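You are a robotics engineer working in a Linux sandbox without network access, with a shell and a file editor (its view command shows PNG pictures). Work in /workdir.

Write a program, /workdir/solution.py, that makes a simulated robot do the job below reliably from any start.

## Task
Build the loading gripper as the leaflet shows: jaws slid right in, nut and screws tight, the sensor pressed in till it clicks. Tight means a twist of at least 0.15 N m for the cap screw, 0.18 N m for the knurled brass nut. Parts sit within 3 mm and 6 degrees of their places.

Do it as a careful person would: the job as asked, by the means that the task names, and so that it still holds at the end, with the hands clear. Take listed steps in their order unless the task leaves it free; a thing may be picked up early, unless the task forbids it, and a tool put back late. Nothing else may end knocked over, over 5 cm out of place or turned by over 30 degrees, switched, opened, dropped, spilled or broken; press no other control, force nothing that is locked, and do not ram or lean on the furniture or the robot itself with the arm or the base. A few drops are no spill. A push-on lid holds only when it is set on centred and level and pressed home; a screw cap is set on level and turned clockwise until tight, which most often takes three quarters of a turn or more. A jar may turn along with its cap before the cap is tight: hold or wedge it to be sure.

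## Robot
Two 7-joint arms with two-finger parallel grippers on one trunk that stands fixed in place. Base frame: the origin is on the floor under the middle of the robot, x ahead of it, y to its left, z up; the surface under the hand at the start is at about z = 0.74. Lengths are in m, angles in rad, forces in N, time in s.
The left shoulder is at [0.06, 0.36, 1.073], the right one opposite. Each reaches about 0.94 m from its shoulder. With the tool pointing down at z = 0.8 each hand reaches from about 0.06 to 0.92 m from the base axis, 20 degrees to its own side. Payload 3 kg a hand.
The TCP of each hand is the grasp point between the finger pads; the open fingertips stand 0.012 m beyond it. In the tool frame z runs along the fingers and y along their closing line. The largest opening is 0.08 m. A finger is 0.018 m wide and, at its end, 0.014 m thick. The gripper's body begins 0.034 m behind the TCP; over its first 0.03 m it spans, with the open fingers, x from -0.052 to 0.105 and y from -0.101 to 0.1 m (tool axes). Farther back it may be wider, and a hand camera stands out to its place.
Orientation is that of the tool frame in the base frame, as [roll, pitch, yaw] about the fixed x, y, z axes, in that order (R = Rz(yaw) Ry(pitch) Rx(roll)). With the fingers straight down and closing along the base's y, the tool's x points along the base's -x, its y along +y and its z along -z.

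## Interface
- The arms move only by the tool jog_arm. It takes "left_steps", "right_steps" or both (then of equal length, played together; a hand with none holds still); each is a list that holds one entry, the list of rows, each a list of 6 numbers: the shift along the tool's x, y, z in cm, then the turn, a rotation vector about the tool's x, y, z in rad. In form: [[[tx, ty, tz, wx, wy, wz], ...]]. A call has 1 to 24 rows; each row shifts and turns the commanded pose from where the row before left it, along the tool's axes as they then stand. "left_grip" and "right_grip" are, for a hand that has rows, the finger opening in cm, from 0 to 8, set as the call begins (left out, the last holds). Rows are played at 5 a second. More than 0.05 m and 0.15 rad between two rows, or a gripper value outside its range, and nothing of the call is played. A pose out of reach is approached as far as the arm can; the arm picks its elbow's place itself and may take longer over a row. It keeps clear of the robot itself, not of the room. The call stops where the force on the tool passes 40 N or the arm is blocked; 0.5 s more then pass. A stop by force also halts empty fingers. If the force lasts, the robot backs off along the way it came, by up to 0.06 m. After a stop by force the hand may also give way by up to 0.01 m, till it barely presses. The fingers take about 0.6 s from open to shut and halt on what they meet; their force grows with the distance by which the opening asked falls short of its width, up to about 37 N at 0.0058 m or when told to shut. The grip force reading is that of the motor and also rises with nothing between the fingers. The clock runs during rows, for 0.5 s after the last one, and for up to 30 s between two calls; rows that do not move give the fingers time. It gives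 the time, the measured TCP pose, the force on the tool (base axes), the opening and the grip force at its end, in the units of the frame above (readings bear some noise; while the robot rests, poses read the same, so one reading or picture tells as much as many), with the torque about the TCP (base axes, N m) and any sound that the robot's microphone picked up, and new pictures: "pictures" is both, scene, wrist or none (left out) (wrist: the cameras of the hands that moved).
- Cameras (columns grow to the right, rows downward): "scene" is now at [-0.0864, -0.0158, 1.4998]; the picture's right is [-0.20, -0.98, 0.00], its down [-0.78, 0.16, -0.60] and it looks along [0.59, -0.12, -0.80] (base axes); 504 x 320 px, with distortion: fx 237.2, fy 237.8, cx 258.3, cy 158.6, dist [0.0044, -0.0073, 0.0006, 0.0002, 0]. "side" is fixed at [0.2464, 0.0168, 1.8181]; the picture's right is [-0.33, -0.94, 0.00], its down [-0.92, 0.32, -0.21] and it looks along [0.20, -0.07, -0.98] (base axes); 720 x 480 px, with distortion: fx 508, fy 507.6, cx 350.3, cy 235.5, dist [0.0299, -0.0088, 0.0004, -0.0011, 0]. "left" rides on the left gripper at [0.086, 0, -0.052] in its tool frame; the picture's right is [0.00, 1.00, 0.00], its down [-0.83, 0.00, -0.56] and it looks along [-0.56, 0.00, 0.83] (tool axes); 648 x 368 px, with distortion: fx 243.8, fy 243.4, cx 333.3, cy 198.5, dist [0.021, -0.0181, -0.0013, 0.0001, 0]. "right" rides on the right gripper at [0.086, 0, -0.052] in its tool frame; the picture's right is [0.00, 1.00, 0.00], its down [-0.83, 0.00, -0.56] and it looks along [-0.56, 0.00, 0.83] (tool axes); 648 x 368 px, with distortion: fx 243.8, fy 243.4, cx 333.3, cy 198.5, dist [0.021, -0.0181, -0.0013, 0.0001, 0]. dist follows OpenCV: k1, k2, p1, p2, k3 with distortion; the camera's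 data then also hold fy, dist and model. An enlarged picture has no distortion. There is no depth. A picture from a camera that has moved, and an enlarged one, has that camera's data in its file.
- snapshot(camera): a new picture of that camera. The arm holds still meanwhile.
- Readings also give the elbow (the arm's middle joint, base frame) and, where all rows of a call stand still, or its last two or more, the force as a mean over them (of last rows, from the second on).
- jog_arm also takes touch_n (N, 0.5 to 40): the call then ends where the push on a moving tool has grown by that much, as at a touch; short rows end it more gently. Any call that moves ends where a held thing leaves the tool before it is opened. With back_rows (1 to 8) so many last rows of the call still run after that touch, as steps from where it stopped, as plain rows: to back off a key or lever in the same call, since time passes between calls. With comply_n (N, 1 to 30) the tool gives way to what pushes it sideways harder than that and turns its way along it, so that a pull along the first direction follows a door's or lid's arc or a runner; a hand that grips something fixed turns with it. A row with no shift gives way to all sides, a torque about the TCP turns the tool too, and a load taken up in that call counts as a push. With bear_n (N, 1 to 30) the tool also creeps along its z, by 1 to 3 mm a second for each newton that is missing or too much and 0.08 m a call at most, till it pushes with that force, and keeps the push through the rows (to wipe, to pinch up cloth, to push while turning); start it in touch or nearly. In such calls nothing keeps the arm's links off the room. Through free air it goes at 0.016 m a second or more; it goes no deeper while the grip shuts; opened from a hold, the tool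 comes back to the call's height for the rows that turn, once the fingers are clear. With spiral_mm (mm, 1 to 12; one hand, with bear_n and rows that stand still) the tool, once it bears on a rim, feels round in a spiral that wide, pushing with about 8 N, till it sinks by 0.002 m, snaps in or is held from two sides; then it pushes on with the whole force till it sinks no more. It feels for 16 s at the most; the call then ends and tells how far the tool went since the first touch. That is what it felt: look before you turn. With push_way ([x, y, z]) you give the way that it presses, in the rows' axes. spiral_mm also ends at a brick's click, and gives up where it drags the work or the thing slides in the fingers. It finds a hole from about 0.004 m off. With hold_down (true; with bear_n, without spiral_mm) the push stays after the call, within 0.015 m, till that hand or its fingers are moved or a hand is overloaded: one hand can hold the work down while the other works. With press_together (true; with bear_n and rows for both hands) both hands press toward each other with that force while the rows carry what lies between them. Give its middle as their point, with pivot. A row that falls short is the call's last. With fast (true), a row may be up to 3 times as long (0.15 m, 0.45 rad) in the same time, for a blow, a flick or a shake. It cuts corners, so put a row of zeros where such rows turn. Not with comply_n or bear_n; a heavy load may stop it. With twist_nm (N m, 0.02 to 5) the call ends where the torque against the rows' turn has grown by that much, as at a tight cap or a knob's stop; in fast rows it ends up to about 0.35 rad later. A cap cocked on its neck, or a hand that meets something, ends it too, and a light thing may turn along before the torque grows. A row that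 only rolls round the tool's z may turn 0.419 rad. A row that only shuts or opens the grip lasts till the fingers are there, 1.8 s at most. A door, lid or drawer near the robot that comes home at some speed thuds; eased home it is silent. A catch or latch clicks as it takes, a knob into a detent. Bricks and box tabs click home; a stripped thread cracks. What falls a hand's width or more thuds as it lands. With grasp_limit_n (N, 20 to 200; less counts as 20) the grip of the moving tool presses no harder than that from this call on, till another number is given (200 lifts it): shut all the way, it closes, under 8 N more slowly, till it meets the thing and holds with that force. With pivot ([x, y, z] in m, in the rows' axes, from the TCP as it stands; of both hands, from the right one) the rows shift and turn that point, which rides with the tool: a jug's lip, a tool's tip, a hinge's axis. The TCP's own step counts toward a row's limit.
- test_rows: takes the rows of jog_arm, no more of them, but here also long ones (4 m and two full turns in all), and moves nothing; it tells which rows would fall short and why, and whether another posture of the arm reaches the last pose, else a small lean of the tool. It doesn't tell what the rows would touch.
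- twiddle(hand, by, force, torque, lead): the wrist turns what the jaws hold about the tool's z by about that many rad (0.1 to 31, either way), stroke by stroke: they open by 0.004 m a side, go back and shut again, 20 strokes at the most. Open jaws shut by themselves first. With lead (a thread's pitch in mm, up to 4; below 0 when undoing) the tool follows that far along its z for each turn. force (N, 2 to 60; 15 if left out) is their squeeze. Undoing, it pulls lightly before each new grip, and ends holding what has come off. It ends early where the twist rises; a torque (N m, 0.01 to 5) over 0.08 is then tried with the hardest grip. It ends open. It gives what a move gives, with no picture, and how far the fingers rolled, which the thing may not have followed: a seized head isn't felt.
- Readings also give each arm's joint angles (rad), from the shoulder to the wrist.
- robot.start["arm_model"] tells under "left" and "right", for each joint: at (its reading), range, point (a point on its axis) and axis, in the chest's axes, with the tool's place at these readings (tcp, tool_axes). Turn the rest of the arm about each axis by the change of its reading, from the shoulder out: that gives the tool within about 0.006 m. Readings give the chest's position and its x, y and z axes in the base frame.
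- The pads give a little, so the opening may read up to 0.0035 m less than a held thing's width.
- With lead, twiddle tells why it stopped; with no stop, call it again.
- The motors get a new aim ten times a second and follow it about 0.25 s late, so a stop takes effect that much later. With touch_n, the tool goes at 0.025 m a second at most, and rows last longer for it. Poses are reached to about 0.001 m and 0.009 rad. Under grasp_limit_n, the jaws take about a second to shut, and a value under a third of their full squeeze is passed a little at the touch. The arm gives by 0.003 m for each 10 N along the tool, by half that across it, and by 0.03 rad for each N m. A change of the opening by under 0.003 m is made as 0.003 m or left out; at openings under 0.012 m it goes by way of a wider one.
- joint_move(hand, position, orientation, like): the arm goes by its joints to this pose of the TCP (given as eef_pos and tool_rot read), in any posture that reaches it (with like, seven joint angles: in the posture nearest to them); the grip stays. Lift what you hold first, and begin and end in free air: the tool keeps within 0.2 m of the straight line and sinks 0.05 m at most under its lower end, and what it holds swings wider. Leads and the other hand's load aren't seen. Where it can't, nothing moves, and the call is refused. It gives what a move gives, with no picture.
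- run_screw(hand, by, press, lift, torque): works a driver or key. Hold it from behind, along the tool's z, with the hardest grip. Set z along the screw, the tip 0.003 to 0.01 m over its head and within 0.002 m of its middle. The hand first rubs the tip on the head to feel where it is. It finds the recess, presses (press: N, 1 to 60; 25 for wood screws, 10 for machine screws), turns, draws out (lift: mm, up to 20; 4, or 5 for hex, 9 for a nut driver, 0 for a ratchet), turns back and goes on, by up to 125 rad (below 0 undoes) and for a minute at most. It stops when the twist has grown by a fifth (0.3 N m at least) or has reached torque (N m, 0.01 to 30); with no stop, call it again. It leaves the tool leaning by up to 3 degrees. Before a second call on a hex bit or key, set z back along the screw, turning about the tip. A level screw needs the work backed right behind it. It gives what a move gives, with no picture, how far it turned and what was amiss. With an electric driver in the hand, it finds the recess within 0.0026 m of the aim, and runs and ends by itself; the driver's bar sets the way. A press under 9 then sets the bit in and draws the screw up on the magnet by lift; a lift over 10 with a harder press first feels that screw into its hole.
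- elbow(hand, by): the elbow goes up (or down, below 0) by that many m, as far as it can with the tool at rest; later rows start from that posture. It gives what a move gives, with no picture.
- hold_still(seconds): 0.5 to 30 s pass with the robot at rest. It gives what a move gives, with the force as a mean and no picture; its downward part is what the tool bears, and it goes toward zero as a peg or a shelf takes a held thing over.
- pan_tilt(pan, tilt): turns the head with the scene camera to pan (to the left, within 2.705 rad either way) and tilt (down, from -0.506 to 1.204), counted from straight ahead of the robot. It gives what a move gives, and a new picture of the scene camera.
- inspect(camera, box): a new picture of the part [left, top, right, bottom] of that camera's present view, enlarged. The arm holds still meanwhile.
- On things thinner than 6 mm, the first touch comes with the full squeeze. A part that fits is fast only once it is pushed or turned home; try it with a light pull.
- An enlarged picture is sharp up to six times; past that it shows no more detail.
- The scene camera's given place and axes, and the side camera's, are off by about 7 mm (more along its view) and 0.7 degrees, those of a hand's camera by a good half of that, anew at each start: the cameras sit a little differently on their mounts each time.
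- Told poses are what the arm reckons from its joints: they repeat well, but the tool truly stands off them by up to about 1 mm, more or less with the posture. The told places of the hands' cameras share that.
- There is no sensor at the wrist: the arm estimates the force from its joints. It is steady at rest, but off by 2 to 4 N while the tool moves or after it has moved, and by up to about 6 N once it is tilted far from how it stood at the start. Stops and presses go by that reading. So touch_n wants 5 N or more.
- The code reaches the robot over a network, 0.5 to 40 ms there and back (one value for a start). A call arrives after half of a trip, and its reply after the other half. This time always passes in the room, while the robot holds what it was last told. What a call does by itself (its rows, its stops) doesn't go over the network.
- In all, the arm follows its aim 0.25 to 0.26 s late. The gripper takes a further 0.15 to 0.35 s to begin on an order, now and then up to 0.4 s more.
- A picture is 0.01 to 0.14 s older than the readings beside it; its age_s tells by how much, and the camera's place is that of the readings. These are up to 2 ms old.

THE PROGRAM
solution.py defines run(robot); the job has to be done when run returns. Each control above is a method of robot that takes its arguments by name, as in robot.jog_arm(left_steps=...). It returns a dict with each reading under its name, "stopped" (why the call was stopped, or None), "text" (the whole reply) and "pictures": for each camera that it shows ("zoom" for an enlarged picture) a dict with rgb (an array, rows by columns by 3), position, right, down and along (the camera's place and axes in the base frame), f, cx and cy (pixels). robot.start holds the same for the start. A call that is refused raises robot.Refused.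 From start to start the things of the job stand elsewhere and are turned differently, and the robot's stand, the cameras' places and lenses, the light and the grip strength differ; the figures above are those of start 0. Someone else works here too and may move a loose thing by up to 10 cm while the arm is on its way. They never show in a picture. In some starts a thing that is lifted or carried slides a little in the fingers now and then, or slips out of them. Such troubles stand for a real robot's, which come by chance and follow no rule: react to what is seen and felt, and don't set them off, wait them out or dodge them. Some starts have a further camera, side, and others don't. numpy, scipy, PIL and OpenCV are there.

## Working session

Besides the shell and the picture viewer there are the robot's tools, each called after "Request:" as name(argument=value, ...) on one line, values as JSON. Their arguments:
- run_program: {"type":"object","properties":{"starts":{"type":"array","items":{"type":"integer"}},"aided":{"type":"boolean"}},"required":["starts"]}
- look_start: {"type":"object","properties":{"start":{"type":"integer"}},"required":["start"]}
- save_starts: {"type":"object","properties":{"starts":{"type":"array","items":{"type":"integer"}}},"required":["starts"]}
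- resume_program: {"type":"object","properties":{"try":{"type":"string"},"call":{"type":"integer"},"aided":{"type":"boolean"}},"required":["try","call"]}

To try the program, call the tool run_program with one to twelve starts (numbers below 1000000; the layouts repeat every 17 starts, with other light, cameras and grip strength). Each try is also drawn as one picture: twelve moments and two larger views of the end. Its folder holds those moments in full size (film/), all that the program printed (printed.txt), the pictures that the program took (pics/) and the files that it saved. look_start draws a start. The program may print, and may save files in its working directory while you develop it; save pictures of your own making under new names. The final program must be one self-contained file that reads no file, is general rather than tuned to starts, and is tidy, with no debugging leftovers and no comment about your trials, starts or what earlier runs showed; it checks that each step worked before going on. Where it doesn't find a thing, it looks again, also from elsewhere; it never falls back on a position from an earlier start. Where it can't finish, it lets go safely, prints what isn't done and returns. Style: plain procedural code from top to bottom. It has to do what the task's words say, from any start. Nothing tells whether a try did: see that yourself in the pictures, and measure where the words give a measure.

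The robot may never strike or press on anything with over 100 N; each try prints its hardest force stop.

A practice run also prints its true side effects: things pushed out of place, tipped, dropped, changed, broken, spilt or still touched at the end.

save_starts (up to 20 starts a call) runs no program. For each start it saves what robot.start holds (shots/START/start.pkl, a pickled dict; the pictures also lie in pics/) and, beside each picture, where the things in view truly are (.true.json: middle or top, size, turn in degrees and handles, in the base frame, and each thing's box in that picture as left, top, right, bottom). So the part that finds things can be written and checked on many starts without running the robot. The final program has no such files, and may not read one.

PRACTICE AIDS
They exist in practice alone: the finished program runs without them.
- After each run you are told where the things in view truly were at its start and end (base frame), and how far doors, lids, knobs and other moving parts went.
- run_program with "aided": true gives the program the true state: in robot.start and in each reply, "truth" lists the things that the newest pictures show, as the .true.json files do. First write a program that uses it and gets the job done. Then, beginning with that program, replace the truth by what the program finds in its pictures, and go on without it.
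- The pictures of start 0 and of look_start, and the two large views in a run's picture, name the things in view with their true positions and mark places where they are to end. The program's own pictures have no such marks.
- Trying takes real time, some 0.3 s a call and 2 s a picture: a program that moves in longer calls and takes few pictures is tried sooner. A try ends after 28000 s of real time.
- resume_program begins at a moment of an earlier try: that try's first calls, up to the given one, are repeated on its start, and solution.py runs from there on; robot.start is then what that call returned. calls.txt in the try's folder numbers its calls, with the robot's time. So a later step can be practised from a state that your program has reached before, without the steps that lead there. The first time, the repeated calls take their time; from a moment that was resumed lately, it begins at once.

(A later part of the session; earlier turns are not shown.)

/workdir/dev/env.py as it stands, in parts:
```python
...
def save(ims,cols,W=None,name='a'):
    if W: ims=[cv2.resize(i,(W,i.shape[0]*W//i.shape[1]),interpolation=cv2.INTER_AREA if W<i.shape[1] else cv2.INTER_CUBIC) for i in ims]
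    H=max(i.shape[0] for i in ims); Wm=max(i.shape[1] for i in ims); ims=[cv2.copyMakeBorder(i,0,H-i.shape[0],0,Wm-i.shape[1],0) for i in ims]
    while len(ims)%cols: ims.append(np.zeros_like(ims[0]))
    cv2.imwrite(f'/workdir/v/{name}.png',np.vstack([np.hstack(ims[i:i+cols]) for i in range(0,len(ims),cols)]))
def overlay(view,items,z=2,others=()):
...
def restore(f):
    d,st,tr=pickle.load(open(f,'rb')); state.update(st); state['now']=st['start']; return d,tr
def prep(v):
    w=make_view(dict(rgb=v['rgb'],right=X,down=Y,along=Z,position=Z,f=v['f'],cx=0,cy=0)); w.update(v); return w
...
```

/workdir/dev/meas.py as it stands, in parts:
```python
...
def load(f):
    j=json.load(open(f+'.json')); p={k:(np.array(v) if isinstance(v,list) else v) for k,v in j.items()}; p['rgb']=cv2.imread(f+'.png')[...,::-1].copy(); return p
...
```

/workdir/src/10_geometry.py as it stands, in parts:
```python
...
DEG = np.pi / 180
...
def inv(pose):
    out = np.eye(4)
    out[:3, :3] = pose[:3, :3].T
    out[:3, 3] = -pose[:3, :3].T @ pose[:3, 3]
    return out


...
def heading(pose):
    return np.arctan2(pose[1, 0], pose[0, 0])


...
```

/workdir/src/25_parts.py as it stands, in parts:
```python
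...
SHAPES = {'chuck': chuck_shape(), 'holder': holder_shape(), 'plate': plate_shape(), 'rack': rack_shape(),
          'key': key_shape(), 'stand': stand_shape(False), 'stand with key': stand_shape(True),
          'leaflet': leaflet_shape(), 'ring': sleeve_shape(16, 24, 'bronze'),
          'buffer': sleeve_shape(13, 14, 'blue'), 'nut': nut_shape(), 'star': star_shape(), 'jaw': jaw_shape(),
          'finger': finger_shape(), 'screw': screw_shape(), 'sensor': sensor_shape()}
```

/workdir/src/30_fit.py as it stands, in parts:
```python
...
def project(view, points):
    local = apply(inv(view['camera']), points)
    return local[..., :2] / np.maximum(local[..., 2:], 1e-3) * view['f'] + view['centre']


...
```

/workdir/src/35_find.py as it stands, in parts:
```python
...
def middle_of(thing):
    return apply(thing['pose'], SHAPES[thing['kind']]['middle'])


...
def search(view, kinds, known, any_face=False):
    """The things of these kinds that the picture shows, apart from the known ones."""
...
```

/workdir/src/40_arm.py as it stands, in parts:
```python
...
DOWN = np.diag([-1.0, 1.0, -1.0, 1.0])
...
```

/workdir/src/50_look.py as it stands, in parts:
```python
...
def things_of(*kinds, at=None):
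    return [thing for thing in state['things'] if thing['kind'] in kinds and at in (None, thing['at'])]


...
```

Request:
run_program(starts=[1,2,3,4,5,6,7,8])

```text
start 1: the program ran to its end; ended at 303 s after 188 calls; force stops 0; side effects: none; picture: runs/035_start1/film.png
truly, at the start (base frame, m): base jaw middle [0.539, 0.157, 0.757], turned -8.0 degrees; gripper finger middle [0.377, -0.058, 0.765], turned -38.0 degrees; base jaw middle [0.629, 0.215, 0.757], turned 20.0 degrees; gripper finger middle [0.423, 0.118, 0.765], turned -130.0 degrees; base jaw middle [0.531, 0.312, 0.757], turned 8.0 degrees; gripper finger middle [0.417, 0.189, 0.765], turned -171.0 degrees; bronze ring middle [0.528, 0.233, 0.752], turned 86.0 degrees; blue buffer middle [0.297, 0.086, 0.747], turned 153.0 degrees; pusher star middle [0.472, -0.126, 0.747], turned 3.0 degrees; cap screw middle [0.38, -0.196, 0.745], turned -62.0 degrees; cap screw middle [0.52, -0.226, 0.746], turned 42.0 degrees; cap screw middle [0.364, -0.386, 0.745], turned 150.0 degrees; knurled brass nut middle [0.352, -0.259, 0.746], turned 121.0 degrees; green sensor middle [0.514, -0.464, 0.749], turned 54.0 degrees; cross-handled hex key middle [0.579, -0.168, 0.798], turned -83.0 degrees; screw rack middle [0.46, -0.29, 0.754], turned -90.0 degrees
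truly, at the end (base frame, m): base jaw middle [0.363, -0.041, 0.751], turned -10.0 degrees; gripper finger middle [0.375, -0.074, 0.765], turned -10.0 degrees; base jaw middle [0.468, -0.02, 0.813], turned 180.0 degrees; gripper finger middle [0.423, 0.118, 0.765], turned -130.0 degrees; base jaw middle [0.531, 0.016, 0.813], turned 60.0 degrees; gripper finger middle [0.417, 0.189, 0.765], turned -171.0 degrees; bronze ring middle [0.51, -0.02, 0.808], turned 87.0 degrees; blue buffer middle [0.297, 0.086, 0.747], turned 153.0 degrees; pusher star middle [0.472, -0.126, 0.747], turned 3.0 degrees; cap screw middle [0.38, -0.196, 0.745], turned -62.0 degrees; cap screw middle [0.52, -0.226, 0.746], turned 42.0 degrees; cap screw middle [0.364, -0.386, 0.745], turned 150.0 degrees; knurled brass nut middle [0.352, -0.259, 0.746], turned 121.0 degrees; green sensor middle [0.514, -0.464, 0.749], turned 54.0 degrees; screw rack middle [0.46, -0.29, 0.754], turned -90.0 degrees; plated sleeve middle [0.375, -0.71, 0.769], turned -16.0 degrees
Trouble: the jaw is not where it was.
Trouble: the jaw sticks in its slot.
Trouble: the finger has been moved.
Trouble: no hand can take a jaw to its place.
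Trouble: no hand can take a jaw to its place.
Trouble: no hand can take a jaw to its place.
Trouble: no hand can take a jaw to its place.
Trouble: no hand can take a jaw to its place.
Trouble: no hand can take a jaw to its place.
Trouble: no hand can take a jaw to its place.
Trouble: no hand can take a jaw to its place.
Trouble: no hand can take a jaw to its place.
Trouble: no hand can take a jaw to its place.
Trouble: no hand can take a jaw to its place.
Stopped at the jaws: 14 goes have failed. Not done: the jaws, the buffer, the star, the nut, the fingers, the screws, the sensor, the last check.

start 2: the program ran to its end; ended at 1317 s after 801 calls; force stops 1, the hardest at 40 N; side effects: none; picture: runs/035_start2/film.png
truly, at the start (base frame, m): base jaw middle [0.441, 0.103, 0.757], turned -15.0 degrees; gripper finger middle [0.641, 0.115, 0.765], turned -172.0 degrees; base jaw middle [0.428, 0.168, 0.757], turned -25.0 degrees; gripper finger middle [0.425, 0.287, 0.765], turned -16.0 degrees; base jaw middle [0.548, 0.266, 0.757], turned -43.0 degrees; gripper finger middle [0.319, 0.264, 0.765], turned 126.0 degrees; bronze ring middle [0.295, 0.073, 0.752], turned -139.0 degrees; blue buffer middle [0.532, 0.122, 0.747], turned 102.0 degrees; pusher star middle [0.326, -0.278, 0.747], turned 58.0 degrees; cap screw middle [0.379, -0.053, 0.745], turned -105.0 degrees; cap screw middle [0.39, -0.121, 0.745], turned 19.0 degrees; cap screw middle [0.568, -0.284, 0.745], turned 99.0 degrees; knurled brass nut middle [0.405, -0.391, 0.746], turned 74.0 degrees; green sensor middle [0.46, -0.352, 0.771], turned -90.0 degrees; cross-handled hex key middle [0.633, -0.251, 0.798], turned -115.0 degrees; screw rack middle [0.46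, -0.29, 0.754], turned -90.0 degrees
truly, at the end (base frame, m): base jaw middle [0.531, -0.056, 0.813], turned -61.0 degrees; gripper finger middle [0.532, -0.058, 0.848], turned -61.0 degrees; base jaw middle [0.466, -0.02, 0.813], turned 179.0 degrees; gripper finger middle [0.463, -0.02, 0.848], turned 179.0 degrees; base jaw middle [0.531, 0.016, 0.813], turned 59.0 degrees; gripper finger middle [0.532, 0.018, 0.848], turned 59.0 degrees; bronze ring middle [0.51, -0.02, 0.808], turned -165.0 degrees; blue buffer middle [0.51, -0.02, 0.827], turned 119.0 degrees; pusher star middle [0.505, -0.012, 0.84], turned 29.0 degrees; cap screw middle [0.534, 0.021, 0.828], turned -72.0 degrees; cap screw middle [0.46, -0.02, 0.828], turned 110.0 degrees; cap screw middle [0.534, -0.061, 0.828], turned 160.0 degrees; knurled brass nut middle [0.51, -0.02, 0.853], turned -17.0 degrees; green sensor middle [0.459, 0.068, 0.801], turned -30.0 degrees; screw rack middle [0.46, -0.29, 0.754], turned -90.0 degrees; plated sleeve middle [0.375, -0.71, 0.769], turned -16.0 degrees
Trouble: the ring is not where it was.
Trouble: no hand can get there.
Trouble: no hand can get there.
Trouble: no hand can get there.
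Trouble: no hand can get there.
Stopped at the last check: 4 goes have failed. Not done: the last check.

start 3: the program ran to its end; ended at 641 s after 376 calls; force stops 0; side effects: none; picture: runs/035_start3/film.png
truly, at the start (base frame, m): base jaw middle [0.641, 0.177, 0.757], turned -14.0 degrees; gripper finger middle [0.715, 0.382, 0.765], turned -167.0 degrees; base jaw middle [0.559, 0.26, 0.757], turned 139.0 degrees; gripper finger middle [0.485, 0.207, 0.765], turned -114.0 degrees; base jaw middle [0.713, 0.456, 0.757], turned -78.0 degrees; gripper finger middle [0.484, 0.412, 0.765], turned 161.0 degrees; bronze ring middle [0.586, 0.434, 0.752], turned 11.0 degrees; blue buffer middle [0.705, 0.208, 0.747], turned 62.0 degrees; pusher star middle [0.455, 0.095, 0.747], turned 0.0 degrees; cap screw middle [0.71, -0.098, 0.745], turned -106.0 degrees; cap screw middle [0.611, -0.043, 0.745], turned 132.0 degrees; cap screw middle [0.647, -0.183, 0.745], turned -136.0 degrees; knurled brass nut middle [0.498, -0.29, 0.746], turned -168.0 degrees; green sensor middle [0.67, -0.275, 0.749], turned -92.0 degrees; cross-handled hex key middle [0.735, -0.178, 0.798], turned -107.0 degrees; screw rack middle [0.56, -0.19, 0.754], turned -90.0 degrees
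truly, at the end (base frame, m): base jaw middle [0.631, 0.044, 0.813], turned -60.0 degrees; gripper finger middle [0.705, 0.148, 0.751], turned -150.0 degrees; base jaw middle [0.631, 0.117, 0.813], turned 60.0 degrees; gripper finger middle [0.566, 0.08, 0.848], turned -180.0 degrees; base jaw middle [0.568, 0.08, 0.813], turned -179.0 degrees; gripper finger middle [0.632, 0.119, 0.848], turned 60.0 degrees; bronze ring middle [0.61, 0.08, 0.808], turned -32.0 degrees; blue buffer middle [0.61, 0.08, 0.827], turned -29.0 degrees; pusher star middle [0.62, 0.079, 0.84], turned -92.0 degrees; cap screw middle [0.71, -0.098, 0.745], turned -106.0 degrees; cap screw middle [0.611, -0.043, 0.745], turned 132.0 degrees; cap screw middle [0.647, -0.183, 0.745], turned -136.0 degrees; knurled brass nut middle [0.61, 0.08, 0.853], turned -154.0 degrees; green sensor middle [0.67, -0.275, 0.749], turned -92.0 degrees; plated sleeve middle [0.475, -0.61, 0.769], turned -16.0 degrees; plated sleeve middle [0.547, -0.61, 0.769], turned 95.0 degrees
Trouble: the finger slipped out of the left hand.
Trouble: no hand can take a finger to its place.
Trouble: no hand can take a finger to its place.
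Trouble: no hand can take a finger to its place.
Trouble: no hand can take a finger to its place.
Trouble: no hand can take a finger to its place.
Trouble: no hand can take a finger to its place.
Trouble: no hand can take a finger to its place.
Trouble: no hand can take a finger to its place.
Trouble: no hand can take a finger to its place.
Trouble: no hand can take a finger to its place.
Trouble: no hand can take a finger to its place.
Trouble: no hand can take a finger to its place.
Trouble: no hand can take a finger to its place.
Stopped at the fingers: 14 goes have failed. Not done: the fingers, the screws, the sensor, the last check.

start 4: the program ran to its end; ended at 1192 s after 757 calls; force stops 1, the hardest at 42 N; side effects: none; picture: runs/035_start4/film.png
truly, at the start (base frame, m): base jaw middle [0.384, 0.07, 0.757], turned -88.0 degrees; gripper finger middle [0.507, 0.298, 0.765], turned 8.0 degrees; base jaw middle [0.531, 0.108, 0.757], turned 159.0 degrees; gripper finger middle [0.588, 0.275, 0.765], turned 43.0 degrees; base jaw middle [0.444, 0.185, 0.757], turned 35.0 degrees; gripper finger middle [0.647, 0.041, 0.765], turned 8.0 degrees; bronze ring middle [0.339, -0.043, 0.752], turned -17.0 degrees; blue buffer middle [0.447, 0.103, 0.747], turned 119.0 degrees; pusher star middle [0.443, -0.163, 0.747], turned 49.0 degrees; cap screw middle [0.447, -0.256, 0.745], turned -163.0 degrees; cap screw middle [0.407, -0.265, 0.745], turned 176.0 degrees; cap screw middle [0.381, -0.331, 0.745], turned 145.0 degrees; knurled brass nut middle [0.508, -0.484, 0.746], turned -153.0 degrees; green sensor middle [0.591, -0.375, 0.749], turned -63.0 degrees; cross-handled hex key middle [0.605, -0.249, 0.798], turned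 -67.0 degrees; screw rack middle [0.51, -0.34, 0.754], turned -90.0 degrees
truly, at the end (base frame, m): base jaw middle [0.581, -0.033, 0.813], turned 59.0 degrees; gripper finger middle [0.514, -0.07, 0.848], turned 179.0 degrees; base jaw middle [0.581, -0.106, 0.813], turned -61.0 degrees; gripper finger middle [0.582, -0.031, 0.848], turned 57.0 degrees; base jaw middle [0.516, -0.07, 0.813], turned 179.0 degrees; gripper finger middle [0.581, -0.108, 0.848], turned -61.0 degrees; bronze ring middle [0.56, -0.07, 0.808], turned 135.0 degrees; blue buffer middle [0.56, -0.07, 0.827], turned 103.0 degrees; pusher star middle [0.57, -0.071, 0.84], turned -91.0 degrees; cap screw middle [0.583, -0.111, 0.828], turned -169.0 degrees; cap screw middle [0.51, -0.07, 0.828], turned 114.0 degrees; cap screw middle [0.584, -0.028, 0.828], turned -51.0 degrees; knurled brass nut middle [0.56, -0.07, 0.853], turned -86.0 degrees; green sensor middle [0.509, 0.018, 0.801], turned 116.0 degrees; screw rack middle [0.51, -0.34, 0.754], turned -90.0 degrees; cross-handled hex key middle [0.605, -0.249, 0.798], turned -67.0 degrees
Trouble: no hand can get there.
Trouble: no hand can get there.
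Trouble: no hand can get there.
Trouble: no hand can get there.
Stopped at the last check: 4 goes have failed. Not done: the last check.

start 5: the program ran to its end; ended at 363 s after 239 calls; force stops 0; side effects: none; picture: runs/035_start5/film.png
truly, at the start (base frame, m): base jaw middle [0.516, 0.146, 0.757], turned -11.0 degrees; gripper finger middle [0.6, 0.119, 0.765], turned -161.0 degrees; base jaw middle [0.559, 0.23, 0.757], turned 167.0 degrees; gripper finger middle [0.389, 0.344, 0.765], turned 172.0 degrees; base jaw middle [0.485, 0.367, 0.757], turned -144.0 degrees; gripper finger middle [0.557, 0.332, 0.765], turned -109.0 degrees; bronze ring middle [0.418, 0.139, 0.752], turned -71.0 degrees; blue buffer middle [0.615, 0.055, 0.747], turned 1.0 degrees; pusher star middle [0.41, -0.128, 0.747], turned 26.0 degrees; cap screw middle [0.498, -0.161, 0.745], turned 126.0 degrees; cap screw middle [0.613, -0.138, 0.745], turned 55.0 degrees; cap screw middle [0.402, -0.396, 0.745], turned 25.0 degrees; knurled brass nut middle [0.295, -0.232, 0.746], turned 130.0 degrees; green sensor middle [0.527, -0.451, 0.749], turned -61.0 degrees; cross-handled hex key middle [0.579, -0.313, 0.798], turned -83.0 degrees; key stand middle [0.579, -0.313, 0.76], turned -83.0 degrees
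truly, at the end (base frame, m): base jaw middle [0.531, -0.056, 0.813], turned -59.0 degrees; gripper finger middle [0.6, 0.119, 0.765], turned -161.0 degrees; base jaw middle [0.531, 0.017, 0.813], turned 60.0 degrees; gripper finger middle [0.389, 0.344, 0.765], turned 172.0 degrees; base jaw middle [0.468, -0.02, 0.813], turned 180.0 degrees; gripper finger middle [0.557, 0.332, 0.765], turned -109.0 degrees; bronze ring middle [0.51, -0.02, 0.808], turned -78.0 degrees; blue buffer middle [0.615, 0.055, 0.747], turned 1.0 degrees; pusher star middle [0.41, -0.128, 0.747], turned 26.0 degrees; cap screw middle [0.498, -0.161, 0.745], turned 126.0 degrees; cap screw middle [0.613, -0.138, 0.745], turned 55.0 degrees; cap screw middle [0.402, -0.396, 0.745], turned 25.0 degrees; knurled brass nut middle [0.295, -0.232, 0.746], turned 130.0 degrees; green sensor middle [0.527, -0.451, 0.749], turned -61.0 degrees; cross-handled hex key middle [0.579, -0.313, 0.798], turned -83.0 degrees; screw rack middle [0.46, -0.29, 0.754], turned -90.0 degrees
One view is left out: the left hand cannot reach there.
One view is left out: the right hand cannot reach there.
Trouble: the jaw sticks in its slot.
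Trouble: no hand can take a buffer to its place.
Trouble: no hand can take a buffer to its place.
Trouble: no hand can take a buffer to its place.
Trouble: no hand can take a buffer to its place.
Trouble: no hand can take a buffer to its place.
Trouble: no hand can take a buffer to its place.
Trouble: no hand can take a buffer to its place.
Trouble: no hand can take a buffer to its place.
Stopped at the buffer: 8 goes have failed. Not done: the buffer, the star, the nut, the fingers, the screws, the sensor, the last check.

start 6: the program ran to its end; ended at 278 s after 176 calls; force stops 0; side effects: none; picture: runs/035_start6/film.png
truly, at the start (base frame, m): base jaw middle [0.627, 0.225, 0.757], turned 115.0 degrees; gripper finger middle [0.593, -0.064, 0.765], turned -29.0 degrees; base jaw middle [0.342, 0.261, 0.757], turned 112.0 degrees; gripper finger middle [0.616, 0.314, 0.765], turned -178.0 degrees; base jaw middle [0.404, 0.431, 0.757], turned 88.0 degrees; gripper finger middle [0.662, 0.148, 0.765], turned 169.0 degrees; bronze ring middle [0.486, -0.09, 0.752], turned -116.0 degrees; blue buffer middle [0.381, -0.042, 0.747], turned -143.0 degrees; pusher star middle [0.413, -0.321, 0.747], turned 169.0 degrees; cap screw middle [0.582, -0.126, 0.745], turned 10.0 degrees; cap screw middle [0.458, -0.215, 0.745], turned 120.0 degrees; cap screw middle [0.616, -0.29, 0.745], turned -46.0 degrees; knurled brass nut middle [0.412, -0.247, 0.746], turned 2.0 degrees; green sensor middle [0.718, -0.293, 0.749], turned 15.0 degrees; cross-handled hex key middle [0.685, -0.189, 0.798], turned -98.0 degrees; screw rack middle [0.51, -0.24, 0.754], turned -90.0 degrees
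truly, at the end (base frame, m): base jaw middle [0.581, 0.066, 0.813], turned 60.0 degrees; gripper finger middle [0.593, -0.064, 0.765], turned -29.0 degrees; base jaw middle [0.394, 0.026, 0.751], turned 10.0 degrees; gripper finger middle [0.616, 0.314, 0.765], turned -178.0 degrees; base jaw middle [0.519, 0.03, 0.813], turned -180.0 degrees; gripper finger middle [0.662, 0.148, 0.765], turned 169.0 degrees; bronze ring middle [0.56, 0.03, 0.808], turned -105.0 degrees; blue buffer middle [0.381, -0.042, 0.747], turned -143.0 degrees; pusher star middle [0.413, -0.321, 0.747], turned 169.0 degrees; cap screw middle [0.582, -0.126, 0.745], turned 10.0 degrees; cap screw middle [0.458, -0.215, 0.745], turned 120.0 degrees; cap screw middle [0.616, -0.29, 0.745], turned -46.0 degrees; knurled brass nut middle [0.412, -0.247, 0.746], turned 2.0 degrees; green sensor middle [0.718, -0.293, 0.749], turned 15.0 degrees; plated sleeve middle [0.425, -0.66, 0.769], turned -16.0 degrees; plated sleeve middle [0.497, -0.66, 0.769], turned 95.0 degrees
Trouble: the jaw sticks in its slot.
Trouble: the jaw has been moved.
Trouble: no hand can take a jaw to its place.
Trouble: no hand can take a jaw to its place.
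Trouble: no hand can take a jaw to its place.
Trouble: no hand can take a jaw to its place.
Trouble: no hand can take a jaw to its place.
Trouble: no hand can take a jaw to its place.
Trouble: no hand can take a jaw to its place.
Trouble: no hand can take a jaw to its place.
Trouble: no hand can take a jaw to its place.
Trouble: no hand can take a jaw to its place.
Trouble: no hand can take a jaw to its place.
Trouble: no hand can take a jaw to its place.
Stopped at the jaws: 14 goes have failed. Not done: the jaws, the buffer, the star, the nut, the fingers, the screws, the sensor, the last check.

start 7: the program ran to its end; ended at 610 s after 356 calls; force stops 0; side effects: none; picture: runs/035_start7/film.png
truly, at the start (base frame, m): base jaw middle [0.778, 0.149, 0.757], turned -39.0 degrees; gripper finger middle [0.626, 0.246, 0.765], turned -164.0 degrees; base jaw middle [0.531, 0.305, 0.757], turned 83.0 degrees; gripper finger middle [0.766, 0.359, 0.765], turned 120.0 degrees; base jaw middle [0.657, 0.342, 0.757], turned -134.0 degrees; gripper finger middle [0.644, 0.144, 0.765], turned -9.0 degrees; bronze ring middle [0.456, 0.174, 0.752], turned -116.0 degrees; blue buffer middle [0.805, 0.23, 0.747], turned -144.0 degrees; pusher star middle [0.487, 0.085, 0.747], turned 107.0 degrees; cap screw middle [0.66, -0.123, 0.745], turned 105.0 degrees; cap screw middle [0.497, -0.127, 0.745], turned 141.0 degrees; cap screw middle [0.613, -0.151, 0.745], turned 66.0 degrees; knurled brass nut middle [0.489, -0.336, 0.746], turned 8.0 degrees; green sensor middle [0.549, -0.308, 0.749], turned 123.0 degrees; screw rack middle [0.527, -0.159, 0.754], turned -106.0 degrees; cross-handled hex key middle [0.796, -0.147, 0.798], turned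 -79.0 degrees
truly, at the end (base frame, m): base jaw middle [0.68, -0.006, 0.813], turned -60.0 degrees; gripper finger middle [0.616, 0.03, 0.848], turned 180.0 degrees; base jaw middle [0.681, 0.066, 0.813], turned 60.0 degrees; gripper finger middle [0.682, 0.068, 0.848], turned 60.0 degrees; base jaw middle [0.618, 0.03, 0.813], turned -180.0 degrees; gripper finger middle [0.644, 0.144, 0.765], turned -9.0 degrees; bronze ring middle [0.66, 0.03, 0.808], turned -165.0 degrees; blue buffer middle [0.66, 0.03, 0.827], turned 175.0 degrees; pusher star middle [0.655, 0.038, 0.84], turned 29.0 degrees; cap screw middle [0.66, -0.123, 0.745], turned 105.0 degrees; cap screw middle [0.497, -0.127, 0.745], turned 141.0 degrees; cap screw middle [0.613, -0.151, 0.745], turned 66.0 degrees; knurled brass nut middle [0.66, 0.03, 0.853], turned 56.0 degrees; green sensor middle [0.549, -0.308, 0.749], turned 123.0 degrees; plated sleeve middle [0.525, -0.66, 0.769], turned -16.0 degrees; plated sleeve middle [0.597, -0.66, 0.769], turned 95.0 degrees
Trouble: no hand can take a finger to its place.
Trouble: no hand can take a finger to its place.
Trouble: no hand can take a finger to its place.
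Trouble: no hand can take a finger to its place.
Trouble: no hand can take a finger to its place.
Trouble: no hand can take a finger to its place.
Trouble: no hand can take a finger to its place.
Trouble: no hand can take a finger to its place.
Trouble: no hand can take a finger to its place.
Trouble: no hand can take a finger to its place.
Trouble: no hand can take a finger to its place.
Trouble: no hand can take a finger to its place.
Trouble: no hand can take a finger to its place.
Trouble: no hand can take a finger to its place.
Stopped at the fingers: 14 goes have failed. Not done: the fingers, the screws, the sensor, the last check.

start 8: the program ran to its end; ended at 851 s after 505 calls; force stops 0; side effects: none; picture: runs/035_start8/film.png
truly, at the start (base frame, m): base jaw middle [0.626, 0.256, 0.757], turned -42.0 degrees; gripper finger middle [0.538, 0.435, 0.765], turned -135.0 degrees; base jaw middle [0.718, 0.33, 0.757], turned 149.0 degrees; gripper finger middle [0.606, 0.077, 0.765], turned -167.0 degrees; base jaw middle [0.811, 0.437, 0.757], turned 122.0 degrees; gripper finger middle [0.603, 0.335, 0.765], turned 97.0 degrees; bronze ring middle [0.722, 0.265, 0.752], turned -158.0 degrees; blue buffer middle [0.722, 0.497, 0.747], turned -33.0 degrees; pusher star middle [0.67, -0.044, 0.747], turned -90.0 degrees; cap screw middle [0.632, -0.169, 0.745], turned 103.0 degrees; cap screw middle [0.543, -0.118, 0.763], turned -88.0 degrees; cap screw middle [0.756, -0.174, 0.745], turned -175.0 degrees; knurled brass nut middle [0.645, -0.371, 0.746], turned -25.0 degrees; green sensor middle [0.694, -0.165, 0.749], turned 69.0 degrees; cross-handled hex key middle [0.836, -0.196, 0.798], turned -81.0 degrees;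 screw rack middle [0.544, -0.143, 0.754], turned -88.0 degrees
truly, at the end (base frame, m): base jaw middle [0.731, 0.045, 0.813], turned -60.0 degrees; gripper finger middle [0.665, 0.079, 0.848], turned 179.0 degrees; base jaw middle [0.667, 0.08, 0.813], turned 180.0 degrees; gripper finger middle [0.732, 0.043, 0.848], turned -60.0 degrees; base jaw middle [0.731, 0.117, 0.813], turned 60.0 degrees; gripper finger middle [0.732, 0.119, 0.848], turned 60.0 degrees; bronze ring middle [0.71, 0.08, 0.808], turned -162.0 degrees; blue buffer middle [0.71, 0.08, 0.827], turned -63.0 degrees; pusher star middle [0.705, 0.071, 0.84], turned 148.0 degrees; cap screw middle [0.661, 0.08, 0.835], turned -180.0 degrees; cap screw middle [0.734, 0.123, 0.835], turned -120.0 degrees; cap screw middle [0.734, 0.039, 0.835], turned -59.0 degrees; knurled brass nut middle [0.71, 0.08, 0.853], turned 10.0 degrees; green sensor middle [0.694, -0.165, 0.749], turned 69.0 degrees; plated sleeve middle [0.575, -0.61, 0.769], turned -16.0 degrees; plated sleeve middle [0.575, -0.68, 0.769], turned -53.0 degrees
Trouble: no hand can take a key to its place.
Trouble: no hand can take a key to its place.
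Trouble: no hand can take a key to its place.
Trouble: no hand can take a key to its place.
Trouble: no hand can take a key to its place.
Trouble: no hand can take a key to its place.
Trouble: no hand can take a key to its place.
Trouble: no hand can take a key to its place.
Trouble: no hand can take a key to its place.
Trouble: no hand can take a key to its place.
Trouble: no hand can take a key to its place.
Trouble: no hand can take a key to its place.
Trouble: no hand can take a key to its place.
Trouble: no hand can take a key to its place.
Trouble: no hand can take a key to its place.
Trouble: no hand can take a key to its place.
Trouble: no hand can take a key to its place.
Trouble: no hand can take a key to its place.
Trouble: no hand can take a key to its place.
Trouble: no hand can take a key to its place.
Stopped at the screws: 20 goes have failed. Not done: the screws, the sensor, the last check.
```

```bash
cd /workdir; for s in 1 5 6; do echo == $s; sed 's/  */ /g' runs/035_start$s/log.txt | grep -B16 -A14 -m1 'sticks' | grep -v 'arrive 0' | cut -c1-170; done
```

```text
== 1
[177 c118] CHECKPOINT jaw0
[177 c118] jaw 0 out 0.38718615438929765
[177 c118] plan jaw left to fitted 1.25 [0.539 0.156 0.757] tilts [0, 0] grip [ 0. 0. 28.]
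[182 c122] sight jaw [ 0.098 1.21 -0.418 6.003 -3.179 4.261] 0.79
[185 c125] sight jaw [-0.238 -0.508 0.181 -2.715 -2.114 0.016] 0.85
[187 c127] creep [ 0.147 -0.37 -0.293 0.535 -1.349 -0.346] [ 0.3 -0.9 0.6] 
[188 c128] creep [-0.05 -0.343 0.108 0.535 -1.349 -0.346] [ 0.6 -0.5 0.9] 
[189 c129] grip 17.7 44.9 [ 0.2 -1.1 1.1]
[193 c132] held [-0.316 -0.134 -0.022 6.045 -0.309 0.81 ] 0.81 0.81 17.7
[199 c136] body [ 0.339 -0.412 -0.47 -0. -0. 0.362] 0.9
[199 c137] held [ 0.26 0.011 -0.144 -2.255 1.777 -1.654] 0.85 0.85 17.7
[203 c139] creep [-0.046 0.309 -0.679 2.491 1.051 0.676] [ 0.3 -1.2 -1.3] 
[205 c140] creep [ 3.649 -0.189 -0.327 -2.544 14.06 -3.302] [-9. -0.6 0.1] 
[207 c141] TROUBLE the jaw sticks in its slot
[209 c142] creep [ 9.101 -0.229 0.362 0. 4. 0.022] [ 1.6 -0.6 -3.5] 
[212 c145] jaw 0 out 0.3871861543894642
[212 c145] plan jaw left to fitted 0.43 [ 0.415 -0.02 0.837] tilts [0, 0] grip [ 0. 0. 28.]
[219 c150] TROUBLE the finger has been moved
[226 c154] found finger [ 0.375 -0.074 0.765] -10 0.9
[226 c154] found jaw [ 0.363 -0.043 0.754] -10 0.9
[226 c154] jaw 0 out 0.3871861543894642
[226 c154] plan jaw left to fitted 5.26 [0.629 0.215 0.757] tilts [0, 0] grip [-12. 0. 28.]
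[235 c159] sight jaw [-0.145 0.215 -0.201 -2.619 -2.578 -3.718] 0.85
[237 c162] sight jaw [-0.272 0.396 0.386 3.076 -0.024 -0.308] 0.83
[240 c164] creep [ 0.359 -0.054 0.671 -1.554 -0.222 0.013] [ 0.7 -1.3 0.6] 
[241 c165] creep [ 0.64 0.046 0.369 -1.554 -0.222 0.013] [ 1.3 -1.6 1.5] 
== 5
[207 c136] plan jaw left to fitted 0.85 [0.484 0.366 0.757] tilts [0, 0] grip [ 0. 0. 28.]
[214 c141] sight jaw [-1.452 -0.328 -0.297 2.531 4.168 3.712] 0.87
[217 c144] sight jaw [ 0.081 0.214 0.465 -1.766 0.137 1.744] 0.89
[219 c146] creep [ 0.279 1.004 0.158 1.021 0.034 -6.01 ] [-0.3 -0.9 3.8] 
[220 c147] creep [ 0.092 0.748 0.258 -0.162 2.034 -4.013] [ 0.5 -1. 3.3] 
[221 c148] grip 17.8 33.1 [ 0.5 -0.9 2.9]
[225 c151] held [-0.283 -0.055 0.062 -5.273 0.922 -3.623] 0.85 0.85 17.8
[230 c155] body [-0.118 0.505 0.591 -0. 0. 0.517] 0.9
[230 c156] held [ 0.147 -0.061 -0.102 6.945 0.041 1.705] 0.88 0.88 17.8
[234 c158] arrive 1 [ 0.091 2.167 1.704 -2.67 7.572 -4.466]
[235 c159] arrive 2 [-0.729 -0.031 -0.096 -2.465 -1.428 -4.473]
[236 c160] creep [-0.824 -0.03 -0.196 -2.465 -1.428 -4.473] [ 0. -0.3 1.1] 
[238 c161] creep [ -3.819 0.4 -0.338 -0.46 -15.429 -1.315] [-9.4 -1.5 -0.5] 
[240 c162] TROUBLE the jaw sticks in its slot
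[242 c163] creep [ 0.502 -0.398 -0.198 0. -2. -0.003] [-1.4 -0.1 -1.6] 
[244 c164] jaw 0 out -0.3517080969566086
[245 c166] held [ 0.248 0.028 -0.074 0.001 -79.8 2.481] 0.56 0.87 17.8
[245 c166] onward jaw left to fitted 0.99
[248 c169] body [ 0.105 0.011 -0. -0. 0. -1.931] 0.87
[248 c170] held [-0.085 -0.009 0.052 0.981 -0.733 -0.086] 0.9 0.9 17.8
[252 c172] creep [ 0.005 0.118 0.065 0.443 -0.903 0.075] [-1.6 0.1 0.8] 
[254 c173] creep [ 0.087 0.027 0.289 0.606 -0.896 -1.919] [-2.2 0.8 1.3] 
[255 c174] creep [-0.058 -0.159 0.806 0.608 -2.896 -1.925] [-1.7 0.9 1.5] 
[257 c175] creep [ 0.72 -0.041 1.102 -1.557 -2.903 0.071] [-0.8 1.9 2.5] 
[259 c176] creep [-1.083 0.159 1.057 0.526 -3.899 -0.932] [-4.3 1.7 2.9] 
[263 c181] body [-0.092 -0.199 -0.048 -0. -0. 1.851] 0.92
[263 c182] fitted jaw [-0.274 -0.248 0.54 -1.091 3.24 -3.744] 0.9
== 6
[162 c111] sight jaw [ 1.762 0.673 0.045 -6.28 -4.208 4.801] 0.88
[165 c114] sight jaw [-0.292 0.012 0.32 0.932 0.216 0.009] 0.85
[167 c116] creep [ 0.225 0.006 0.354 0.923 -2.211 -3.167] [ 0. -0.9 -0.3] 
[169 c117] creep [ 0.375 0.171 0.253 0.923 -2.211 -3.167] [ 2.1 0.6 -1. ] 
[170 c118] grip 17.8 40.0 [ 2. 0.4 -1.1]
[174 c121] held [ -0.152 0.046 2.688 2.756 -10.695 -0.394] 0.46 0.82 17.8
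[174 c122] held [ 0.008 0.013 -0.009 0.512 -0.207 0.269] 0.83 0.83 17.8
[174 c122] onward jaw right to fitted 0.14
[178 c125] body [ 0.315 1.046 0.134 0. -0. -1.101] 0.96
[178 c126] held [ 0.353 -0.001 -0.267 -3.518 3.562 -1.19 ] 0.86 0.86 17.8
[182 c128] creep [ 0.341 0.061 0.077 1.341 2.979 -2.313] [ 0.7 -1.1 -1.5] 
[185 c129] creep [ 3.943 0.273 0.058 3.332 10.981 -2.294] [ 2.1 -0.6 -2.4] stopped in row 8 (right hand): the force on the tool changed
[186 c130] creep [ 3.64 0.087 0.194 -1.865 0.977 0.684] [-6.8 0.4 0.9] 
[187 c131] TROUBLE the jaw sticks in its slot
[190 c132] creep [ 8.999 -0.618 0.064 1.934 8.014 2.963] [ 0.1 -1.2 -3.4] 
[193 c135] jaw 0 out -0.5221948747803559
[193 c135] plan jaw right to fitted 0.43 [0.465 0.03 0.837] tilts [1, 0] grip [ 0. 0. 28.]
[200 c139] TROUBLE the jaw has been moved
[206 c143] found jaw [0.397 0.024 0.754] 11 0.86
[206 c143] jaw 0 out -0.5221948747803559
[206 c143] plan jaw left to fitted 1.18 [0.405 0.43 0.757] tilts [0, 0] grip [ 0. 0. 28.]
[213 c147] sight jaw [ 1.178 -0.359 0.266 -9.115 2.492 1.58 ] 0.86
[216 c150] sight jaw [-0.109 0.497 -0.648 1.744 1.013 -0.867] 0.86
[218 c152] creep [ 0.088 0.07 0.431 -1.272 -3.966 5.51 ] [-0.2 -1.9 -0.4] 
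[219 c153] creep [-0.024 -0.326 0.129 0.728 -3.971 5.507] [-0.2 -2.3 1. ] 
[220 c154] grip 17.8 40.1 [ 0.4 -1.4 0.3]
```

```bash
cd /workdir; cat > dev/t6.py <<'E'
exec(open('/workdir/dev/env.py').read())
import re
for s in range(1,9):
    L=open(f'/workdir/runs/035_start{s}/log.txt').read().splitlines()
    for i,l in enumerate(L):
        if ' held ' in l and ' body ' in L[i-1]:
            c=int(re.search(r'c(\d+)',l).group(1))
            v,kind,pose,things,held=pickle.load(open(f'/workdir/runs/035_start{s}/s{c:04d}.pkl','rb'))
            if kind!='jaw': continue
            ch=[t[1] for t in things if t[0]=='chuck'][0]
            hold=inv(v['tool'])@pose
            cr=[re.findall(r'\[([^\]]*)\]',x)[1:] for x in L[i+1:i+9] if 'creep' in x][:3]
            print(s,c,v['hand'],'chuck z %.1f'%(ch[2,3]*1000),'hold',(hold[:3,3]*1000).round(1),'jaw yaw',round(heading(pose)/DEG),'tool yaw',round(heading(v['tool']@DOWN)/DEG),'lean',(ch[:2,2]*1000).round(1),'dz,Fz',[(a.split()[2],b.split()[2]) for a,b in cr],'STICK' if any('sticks' in x for x in L[i:i+9]) else '')
E
python3 dev/t6.py; grep -h calibrate runs/035_start*/log.txt | cut -c1-170
```

```text
1 106 left chuck z 795.5 hold [ 0.5 -0.1 28.3] jaw yaw 60 tool yaw -120 lean [ 1.5 -0.7] dz,Fz [('0.586', '-0.5'), ('0.383', '-0.9'), ('0.582', '1.')] 
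1 137 left chuck z 795.4 hold [-0.1 -0.2 27.9] jaw yaw 180 tool yaw 180 lean [ 1.5 -0.7] dz,Fz [('-0.679', '-1.3'), ('-0.327', '0.1'), ('0.362', '-3.5')] STICK
1 174 left chuck z 795.4 hold [-11.6  -0.1  28.3] jaw yaw -180 tool yaw -180 lean [ 1.5 -0.7] dz,Fz [('0.62', '0.2'), ('0.436', '-0.2'), ('0.763', '0.')] 
2 106 left chuck z 795.3 hold [ 0.1 -0.3 28.1] jaw yaw 60 tool yaw 60 lean [ 2.4 -0.8] dz,Fz [('0.391', '-1.9'), ('0.481', '-1.3'), ('1.074', '0.6')] 
2 137 left chuck z 795.6 hold [ 0.1 -0.2 28.3] jaw yaw -180 tool yaw -180 lean [ 2.4 -0.8] dz,Fz [('0.174', '-1.3'), ('-0.011', '-1.'), ('0.645', '0.1')] 
2 168 left chuck z 795.2 hold [-0.1 -0.2 27.9] jaw yaw -60 tool yaw -60 lean [ 2.4 -0.8] dz,Fz [('0.624', '-2.3'), ('0.803', '-2.'), ('1.268', '0.')] 
3 94 left chuck z 795.5 hold [-0.9  0.  29.5] jaw yaw 61 tool yaw -120 lean [ 1.2 -1.9] dz,Fz [('0.142', '-2.'), ('0.253', '-1.1'), ('0.873', '-1.6')] 
3 125 left chuck z 795.2 hold [ 0.4 -0.3 28.4] jaw yaw 180 tool yaw 180 lean [ 1.2 -1.9] dz,Fz [('0.119', '-2.7'), ('0.291', '0.3'), ('1.355', '-0.1')] 
3 180 left chuck z 795.1 hold [ 0.4 -0.4 27.7] jaw yaw -60 tool yaw -60 lean [ 1.2 -1.9] dz,Fz [('0.683', '-1.8'), ('0.96', '-0.3'), ('1.019', '0.2')] 
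4 95 left chuck z 795.3 hold [ 0.2 -0.2 28.2] jaw yaw 60 tool yaw 60 lean [ 1.8 -0.2] dz,Fz [('0.317', '0.4'), ('0.51', '1.2'), ('1.199', '2.1')] 
4 125 left chuck z 795.6 hold [ 0.  -0.2 28.1] jaw yaw -180 tool yaw 0 lean [ 1.8 -0.2] dz,Fz [('0.393', '-2.'), ('0.24', '-1.8'), ('0.227', '-2.7')] 
4 157 left chuck z 795.2 hold [-0.6  0.1 27.8] jaw yaw -60 tool yaw -60 lean [ 1.8 -0.2] dz,Fz [('0.188', '0.7'), ('0.476', '-0.2'), ('1.159', '2.4')] 
5 124 right chuck z 795.4 hold [ 0.1  0.1 28. ] jaw yaw 60 tool yaw 60 lean [ 1.5 -0.4] dz,Fz [('0.234', '-0.1'), ('0.431', '0.3'), ('1.221', '-0.8')] 
5 156 left chuck z 795.7 hold [-0.  -0.2 28.2] jaw yaw -180 tool yaw 0 lean [ 1.5 -0.4] dz,Fz [('-0.196', '1.1'), ('-0.338', '-0.5'), ('-0.198', '-1.6')] STICK
5 170 left chuck z 795.7 hold [-1.6 -0.2 28.1] jaw yaw 180 tool yaw 0 lean [ 1.5 -0.4] dz,Fz [('0.065', '0.8'), ('0.289', '1.3'), ('0.806', '1.5')] 
5 225 left chuck z 795.5 hold [ 0.1 -0.1 28.1] jaw yaw -60 tool yaw -60 lean [ 1.5 -0.4] dz,Fz [('0.623', '2.'), ('0.51', '1.4'), ('1.09', '-0.1')] 
6 94 left chuck z 795.7 hold [-0.1  0.  29. ] jaw yaw 60 tool yaw -120 lean [-0.6  0.5] dz,Fz [('0.392', '1.6'), ('0.293', '-0.1'), ('0.79', '1.2')] 
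6 126 right chuck z 795.7 hold [ 0.4  0.1 30.7] jaw yaw 180 tool yaw 180 lean [-0.6  0.5] dz,Fz [('0.077', '-1.5'), ('0.058', '-2.4'), ('0.194', '0.9')] STICK
6 162 left chuck z 795.8 hold [ 0.1 -0.2 28. ] jaw yaw 179 tool yaw 0 lean [-0.6  0.5] dz,Fz [('-0.071', '0.2'), ('0.225', '-0.6'), ('0.615', '3.5')] 
7 94 left chuck z 795.5 hold [ 0.6 -0.1 28. ] jaw yaw 60 tool yaw -120 lean [ 1.5 -0.1] dz,Fz [('0.28', '0.9'), ('0.472', '1.'), ('0.76', '1.3')] 
7 125 left chuck z 795.5 hold [ 0.3 -0.  27.6] jaw yaw 180 tool yaw 0 lean [ 1.5 -0.1] dz,Fz [('0.323', '-0.6'), ('0.542', '0.7'), ('0.67', '1.')] 
7 179 left chuck z 795.1 hold [-0.2 -0.1 27.7] jaw yaw -60 tool yaw -60 lean [ 1.5 -0.1] dz,Fz [('0.917', '-0.1'), ('0.806', '0.5'), ('0.989', '-0.9')] 
8 88 left chuck z 795.9 hold [ 0.6  0.1 28.2] jaw yaw 60 tool yaw -120 lean [ 1.1 -0.2] dz,Fz [('0.503', '-2.8'), ('0.8', '-0.3'), ('0.994', '-2.')] 
8 119 left chuck z 796.1 hold [ 0.2 -0.1 28.7] jaw yaw 180 tool yaw 0 lean [ 1.1 -0.2] dz,Fz [('0.468', '-3.3'), ('-0.02', '-4.5'), ('0.498', '-3.5')] 
8 150 left chuck z 795.5 hold [ 0.1 -0.  27.8] jaw yaw -60 tool yaw -60 lean [ 1.1 -0.2] dz,Fz [('0.54', '-0.9'), ('1.033', '0.7'), ('1.12', '1.')] 
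[39 c32] calibrate right [ 0.402  0.284 -0.524 -1.854  1.397 -1.307  0.146 -0.06  -3.529 -1.213  0.592  0.272] [0.581 0.71  0.854 0.531 0.365 0.458] 5
[62 c48] calibrate left [ 0.195  0.39  -0.631  0.937 -0.924  1.834 -3.747 -3.608 -3.472 -1.725  1.038  0.001] [0.137 0.623 0.726 0.836 0.445 0.586] 5
[43 c32] calibrate right [ 1.264 -1.493 -0.319  7.248  1.128 -1.97   1.85  -0.254  2.909 -2.379 -3.837  0.148] [0.62  0.571 0.848 0.408 0.531 0.5  ] 5
[66 c48] calibrate left [ 0.079 -0.344 -0.564  0.098 -1.673  0.808 -1.055 -1.675 -2.     1.722  2.712 -2.537] [0.759 0.603 1.044 0.694 0.228 0.602] 5
[40 c32] calibrate right [ 6.488  2.652 -0.614  3.618 -3.809  3.97   3.552  2.107  2.66   3.508  6.903 -3.117] [0.285 0.182 0.135 0.199 0.623 0.75 ] 3
[62 c48] calibrate left [-0.261 -0.208 -0.528  0.774 -2.026  4.236  3.962 -1.819 -7.324  1.046  6.452  4.275] [0.908 2.107 0.634 3.646 0.306 4.31 ] 5
[38 c32] calibrate right [ 2.91   2.895 -0.794  3.502 -1.547 -7.518  4.66   2.472 -5.045  6.148 -8.679  3.249] [0.614 5.096 7.557 0.953 2.884 2.552] 5
[61 c48] calibrate left [-0.753 -0.865 -0.571  0.455 -0.429  0.696  2.238 -0.235  8.58  -5.514  5.242 -4.032] [0.461 0.701 0.647 0.635 0.389 0.522] 5
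[42 c32] calibrate right [-8.213  1.131 -0.49   2.752  2.039 -1.011 -4.369 -1.681 -0.538  7.667 -6.263 -1.138] [0.339 0.36  0.467 0.727 0.488 0.362] 3
[66 c48] calibrate left [-0.389  0.351 -0.417  0.825  0.793 -0.149 -1.942 -3.731 -1.388  0.476  6.825 -9.477] [0.283 0.596 0.717 0.803 0.313 0.531] 5
[41 c32] calibrate right [ 5.338 -0.671 -0.055  0.407 -5.858  2.42   2.049  4.065 -4.607 -1.629  4.704  1.257] [0.403 0.409 1.545 0.509 0.768 0.488] 5
[64 c48] calibrate left [-0.39  -1.066 -0.458 -1.611 -0.602  0.133  1.034  1.596 -6.008 -1.213 -0.378 -4.761] [0.329 0.422 0.841 1.109 0.611 0.452] 5
[39 c32] calibrate right [ 0.759 -1.757 -0.339  0.956 -1.317 -0.422 -0.813 -1.84   4.062 -6.253  2.148  4.608] [0.437 0.127 0.902 0.565 0.417 0.796] 5
[62 c48] calibrate left [ 0.244 -0.518 -0.77  -0.311 -0.333 -2.06  -1.352  3.859  3.428  2.591 -0.803 -6.706] [0.184 0.46  0.644 0.41  0.464 0.578] 5
[34 c26] calibrate right [-5.934  1.25  -0.081 -1.26   4.182  3.599 -0.792 -0.228 -6.33  -5.535  3.363  2.966] [0.201 0.19  0.423 0.279 0.204 0.157] 3
[57 c42] calibrate left [ 0.178 -0.066 -0.248  0.232 -0.051 -5.528 -1.792 -3.421 -1.905  0.879 -5.261 -2.998] [0.419 0.547 0.469 0.533 0.359 0.202] 5
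```

```bash
cd /workdir; ls runs/035_start[136]/look*; cat > dev/t6.py <<'E'
exec(open('/workdir/dev/env.py').read())
ims=[]
for f,kind in (('035_start1/look154','jaw'),('035_start6/look143','jaw'),(sorted(glob.glob('/workdir/runs/035_start3/look*'))[-1][14:-4],'finger')):
    d,tr=restore(f'/workdir/runs/{f}.pkl'); v=prep(d[0]); k=things_of(kind)[-1]; print(k['pose'],k['score'])
    im=overlay(v,[(SHAPES[kind],k['pose'])],3); c=(project(v,middle_of(k))*3).astype(int)
    im=cv2.copyMakeBorder(im,200,200,200,200,0)
    ims.append(im[c[1]:c[1]+400,c[0]:c[0]+400])
save(ims,3)
E
python3 dev/t6.py
```

```text
runs/035_start1/look154.pkl
runs/035_start1/look87.pkl
runs/035_start3/look345.pkl
runs/035_start6/look143.pkl
[[ 0.973 -0.179  0.146  0.361]
 [-0.177 -0.984 -0.026 -0.043]
 [ 0.148 -0.    -0.989  0.771]
 [ 0.     0.     0.     1.   ]] 0.8966742154952986
[[ 0.972  0.184  0.147  0.395]
 [ 0.182 -0.983  0.028  0.024]
 [ 0.149 -0.    -0.989  0.771]
 [ 0.     0.     0.     1.   ]] 0.8634788390111454
[[-0.861 -0.001 -0.509  0.715]
 [-0.509 -0.001  0.861  0.125]
 [-0.001  1.     0.     0.751]
 [ 0.     0.     0.     1.   ]] 0.6916982828489778
```

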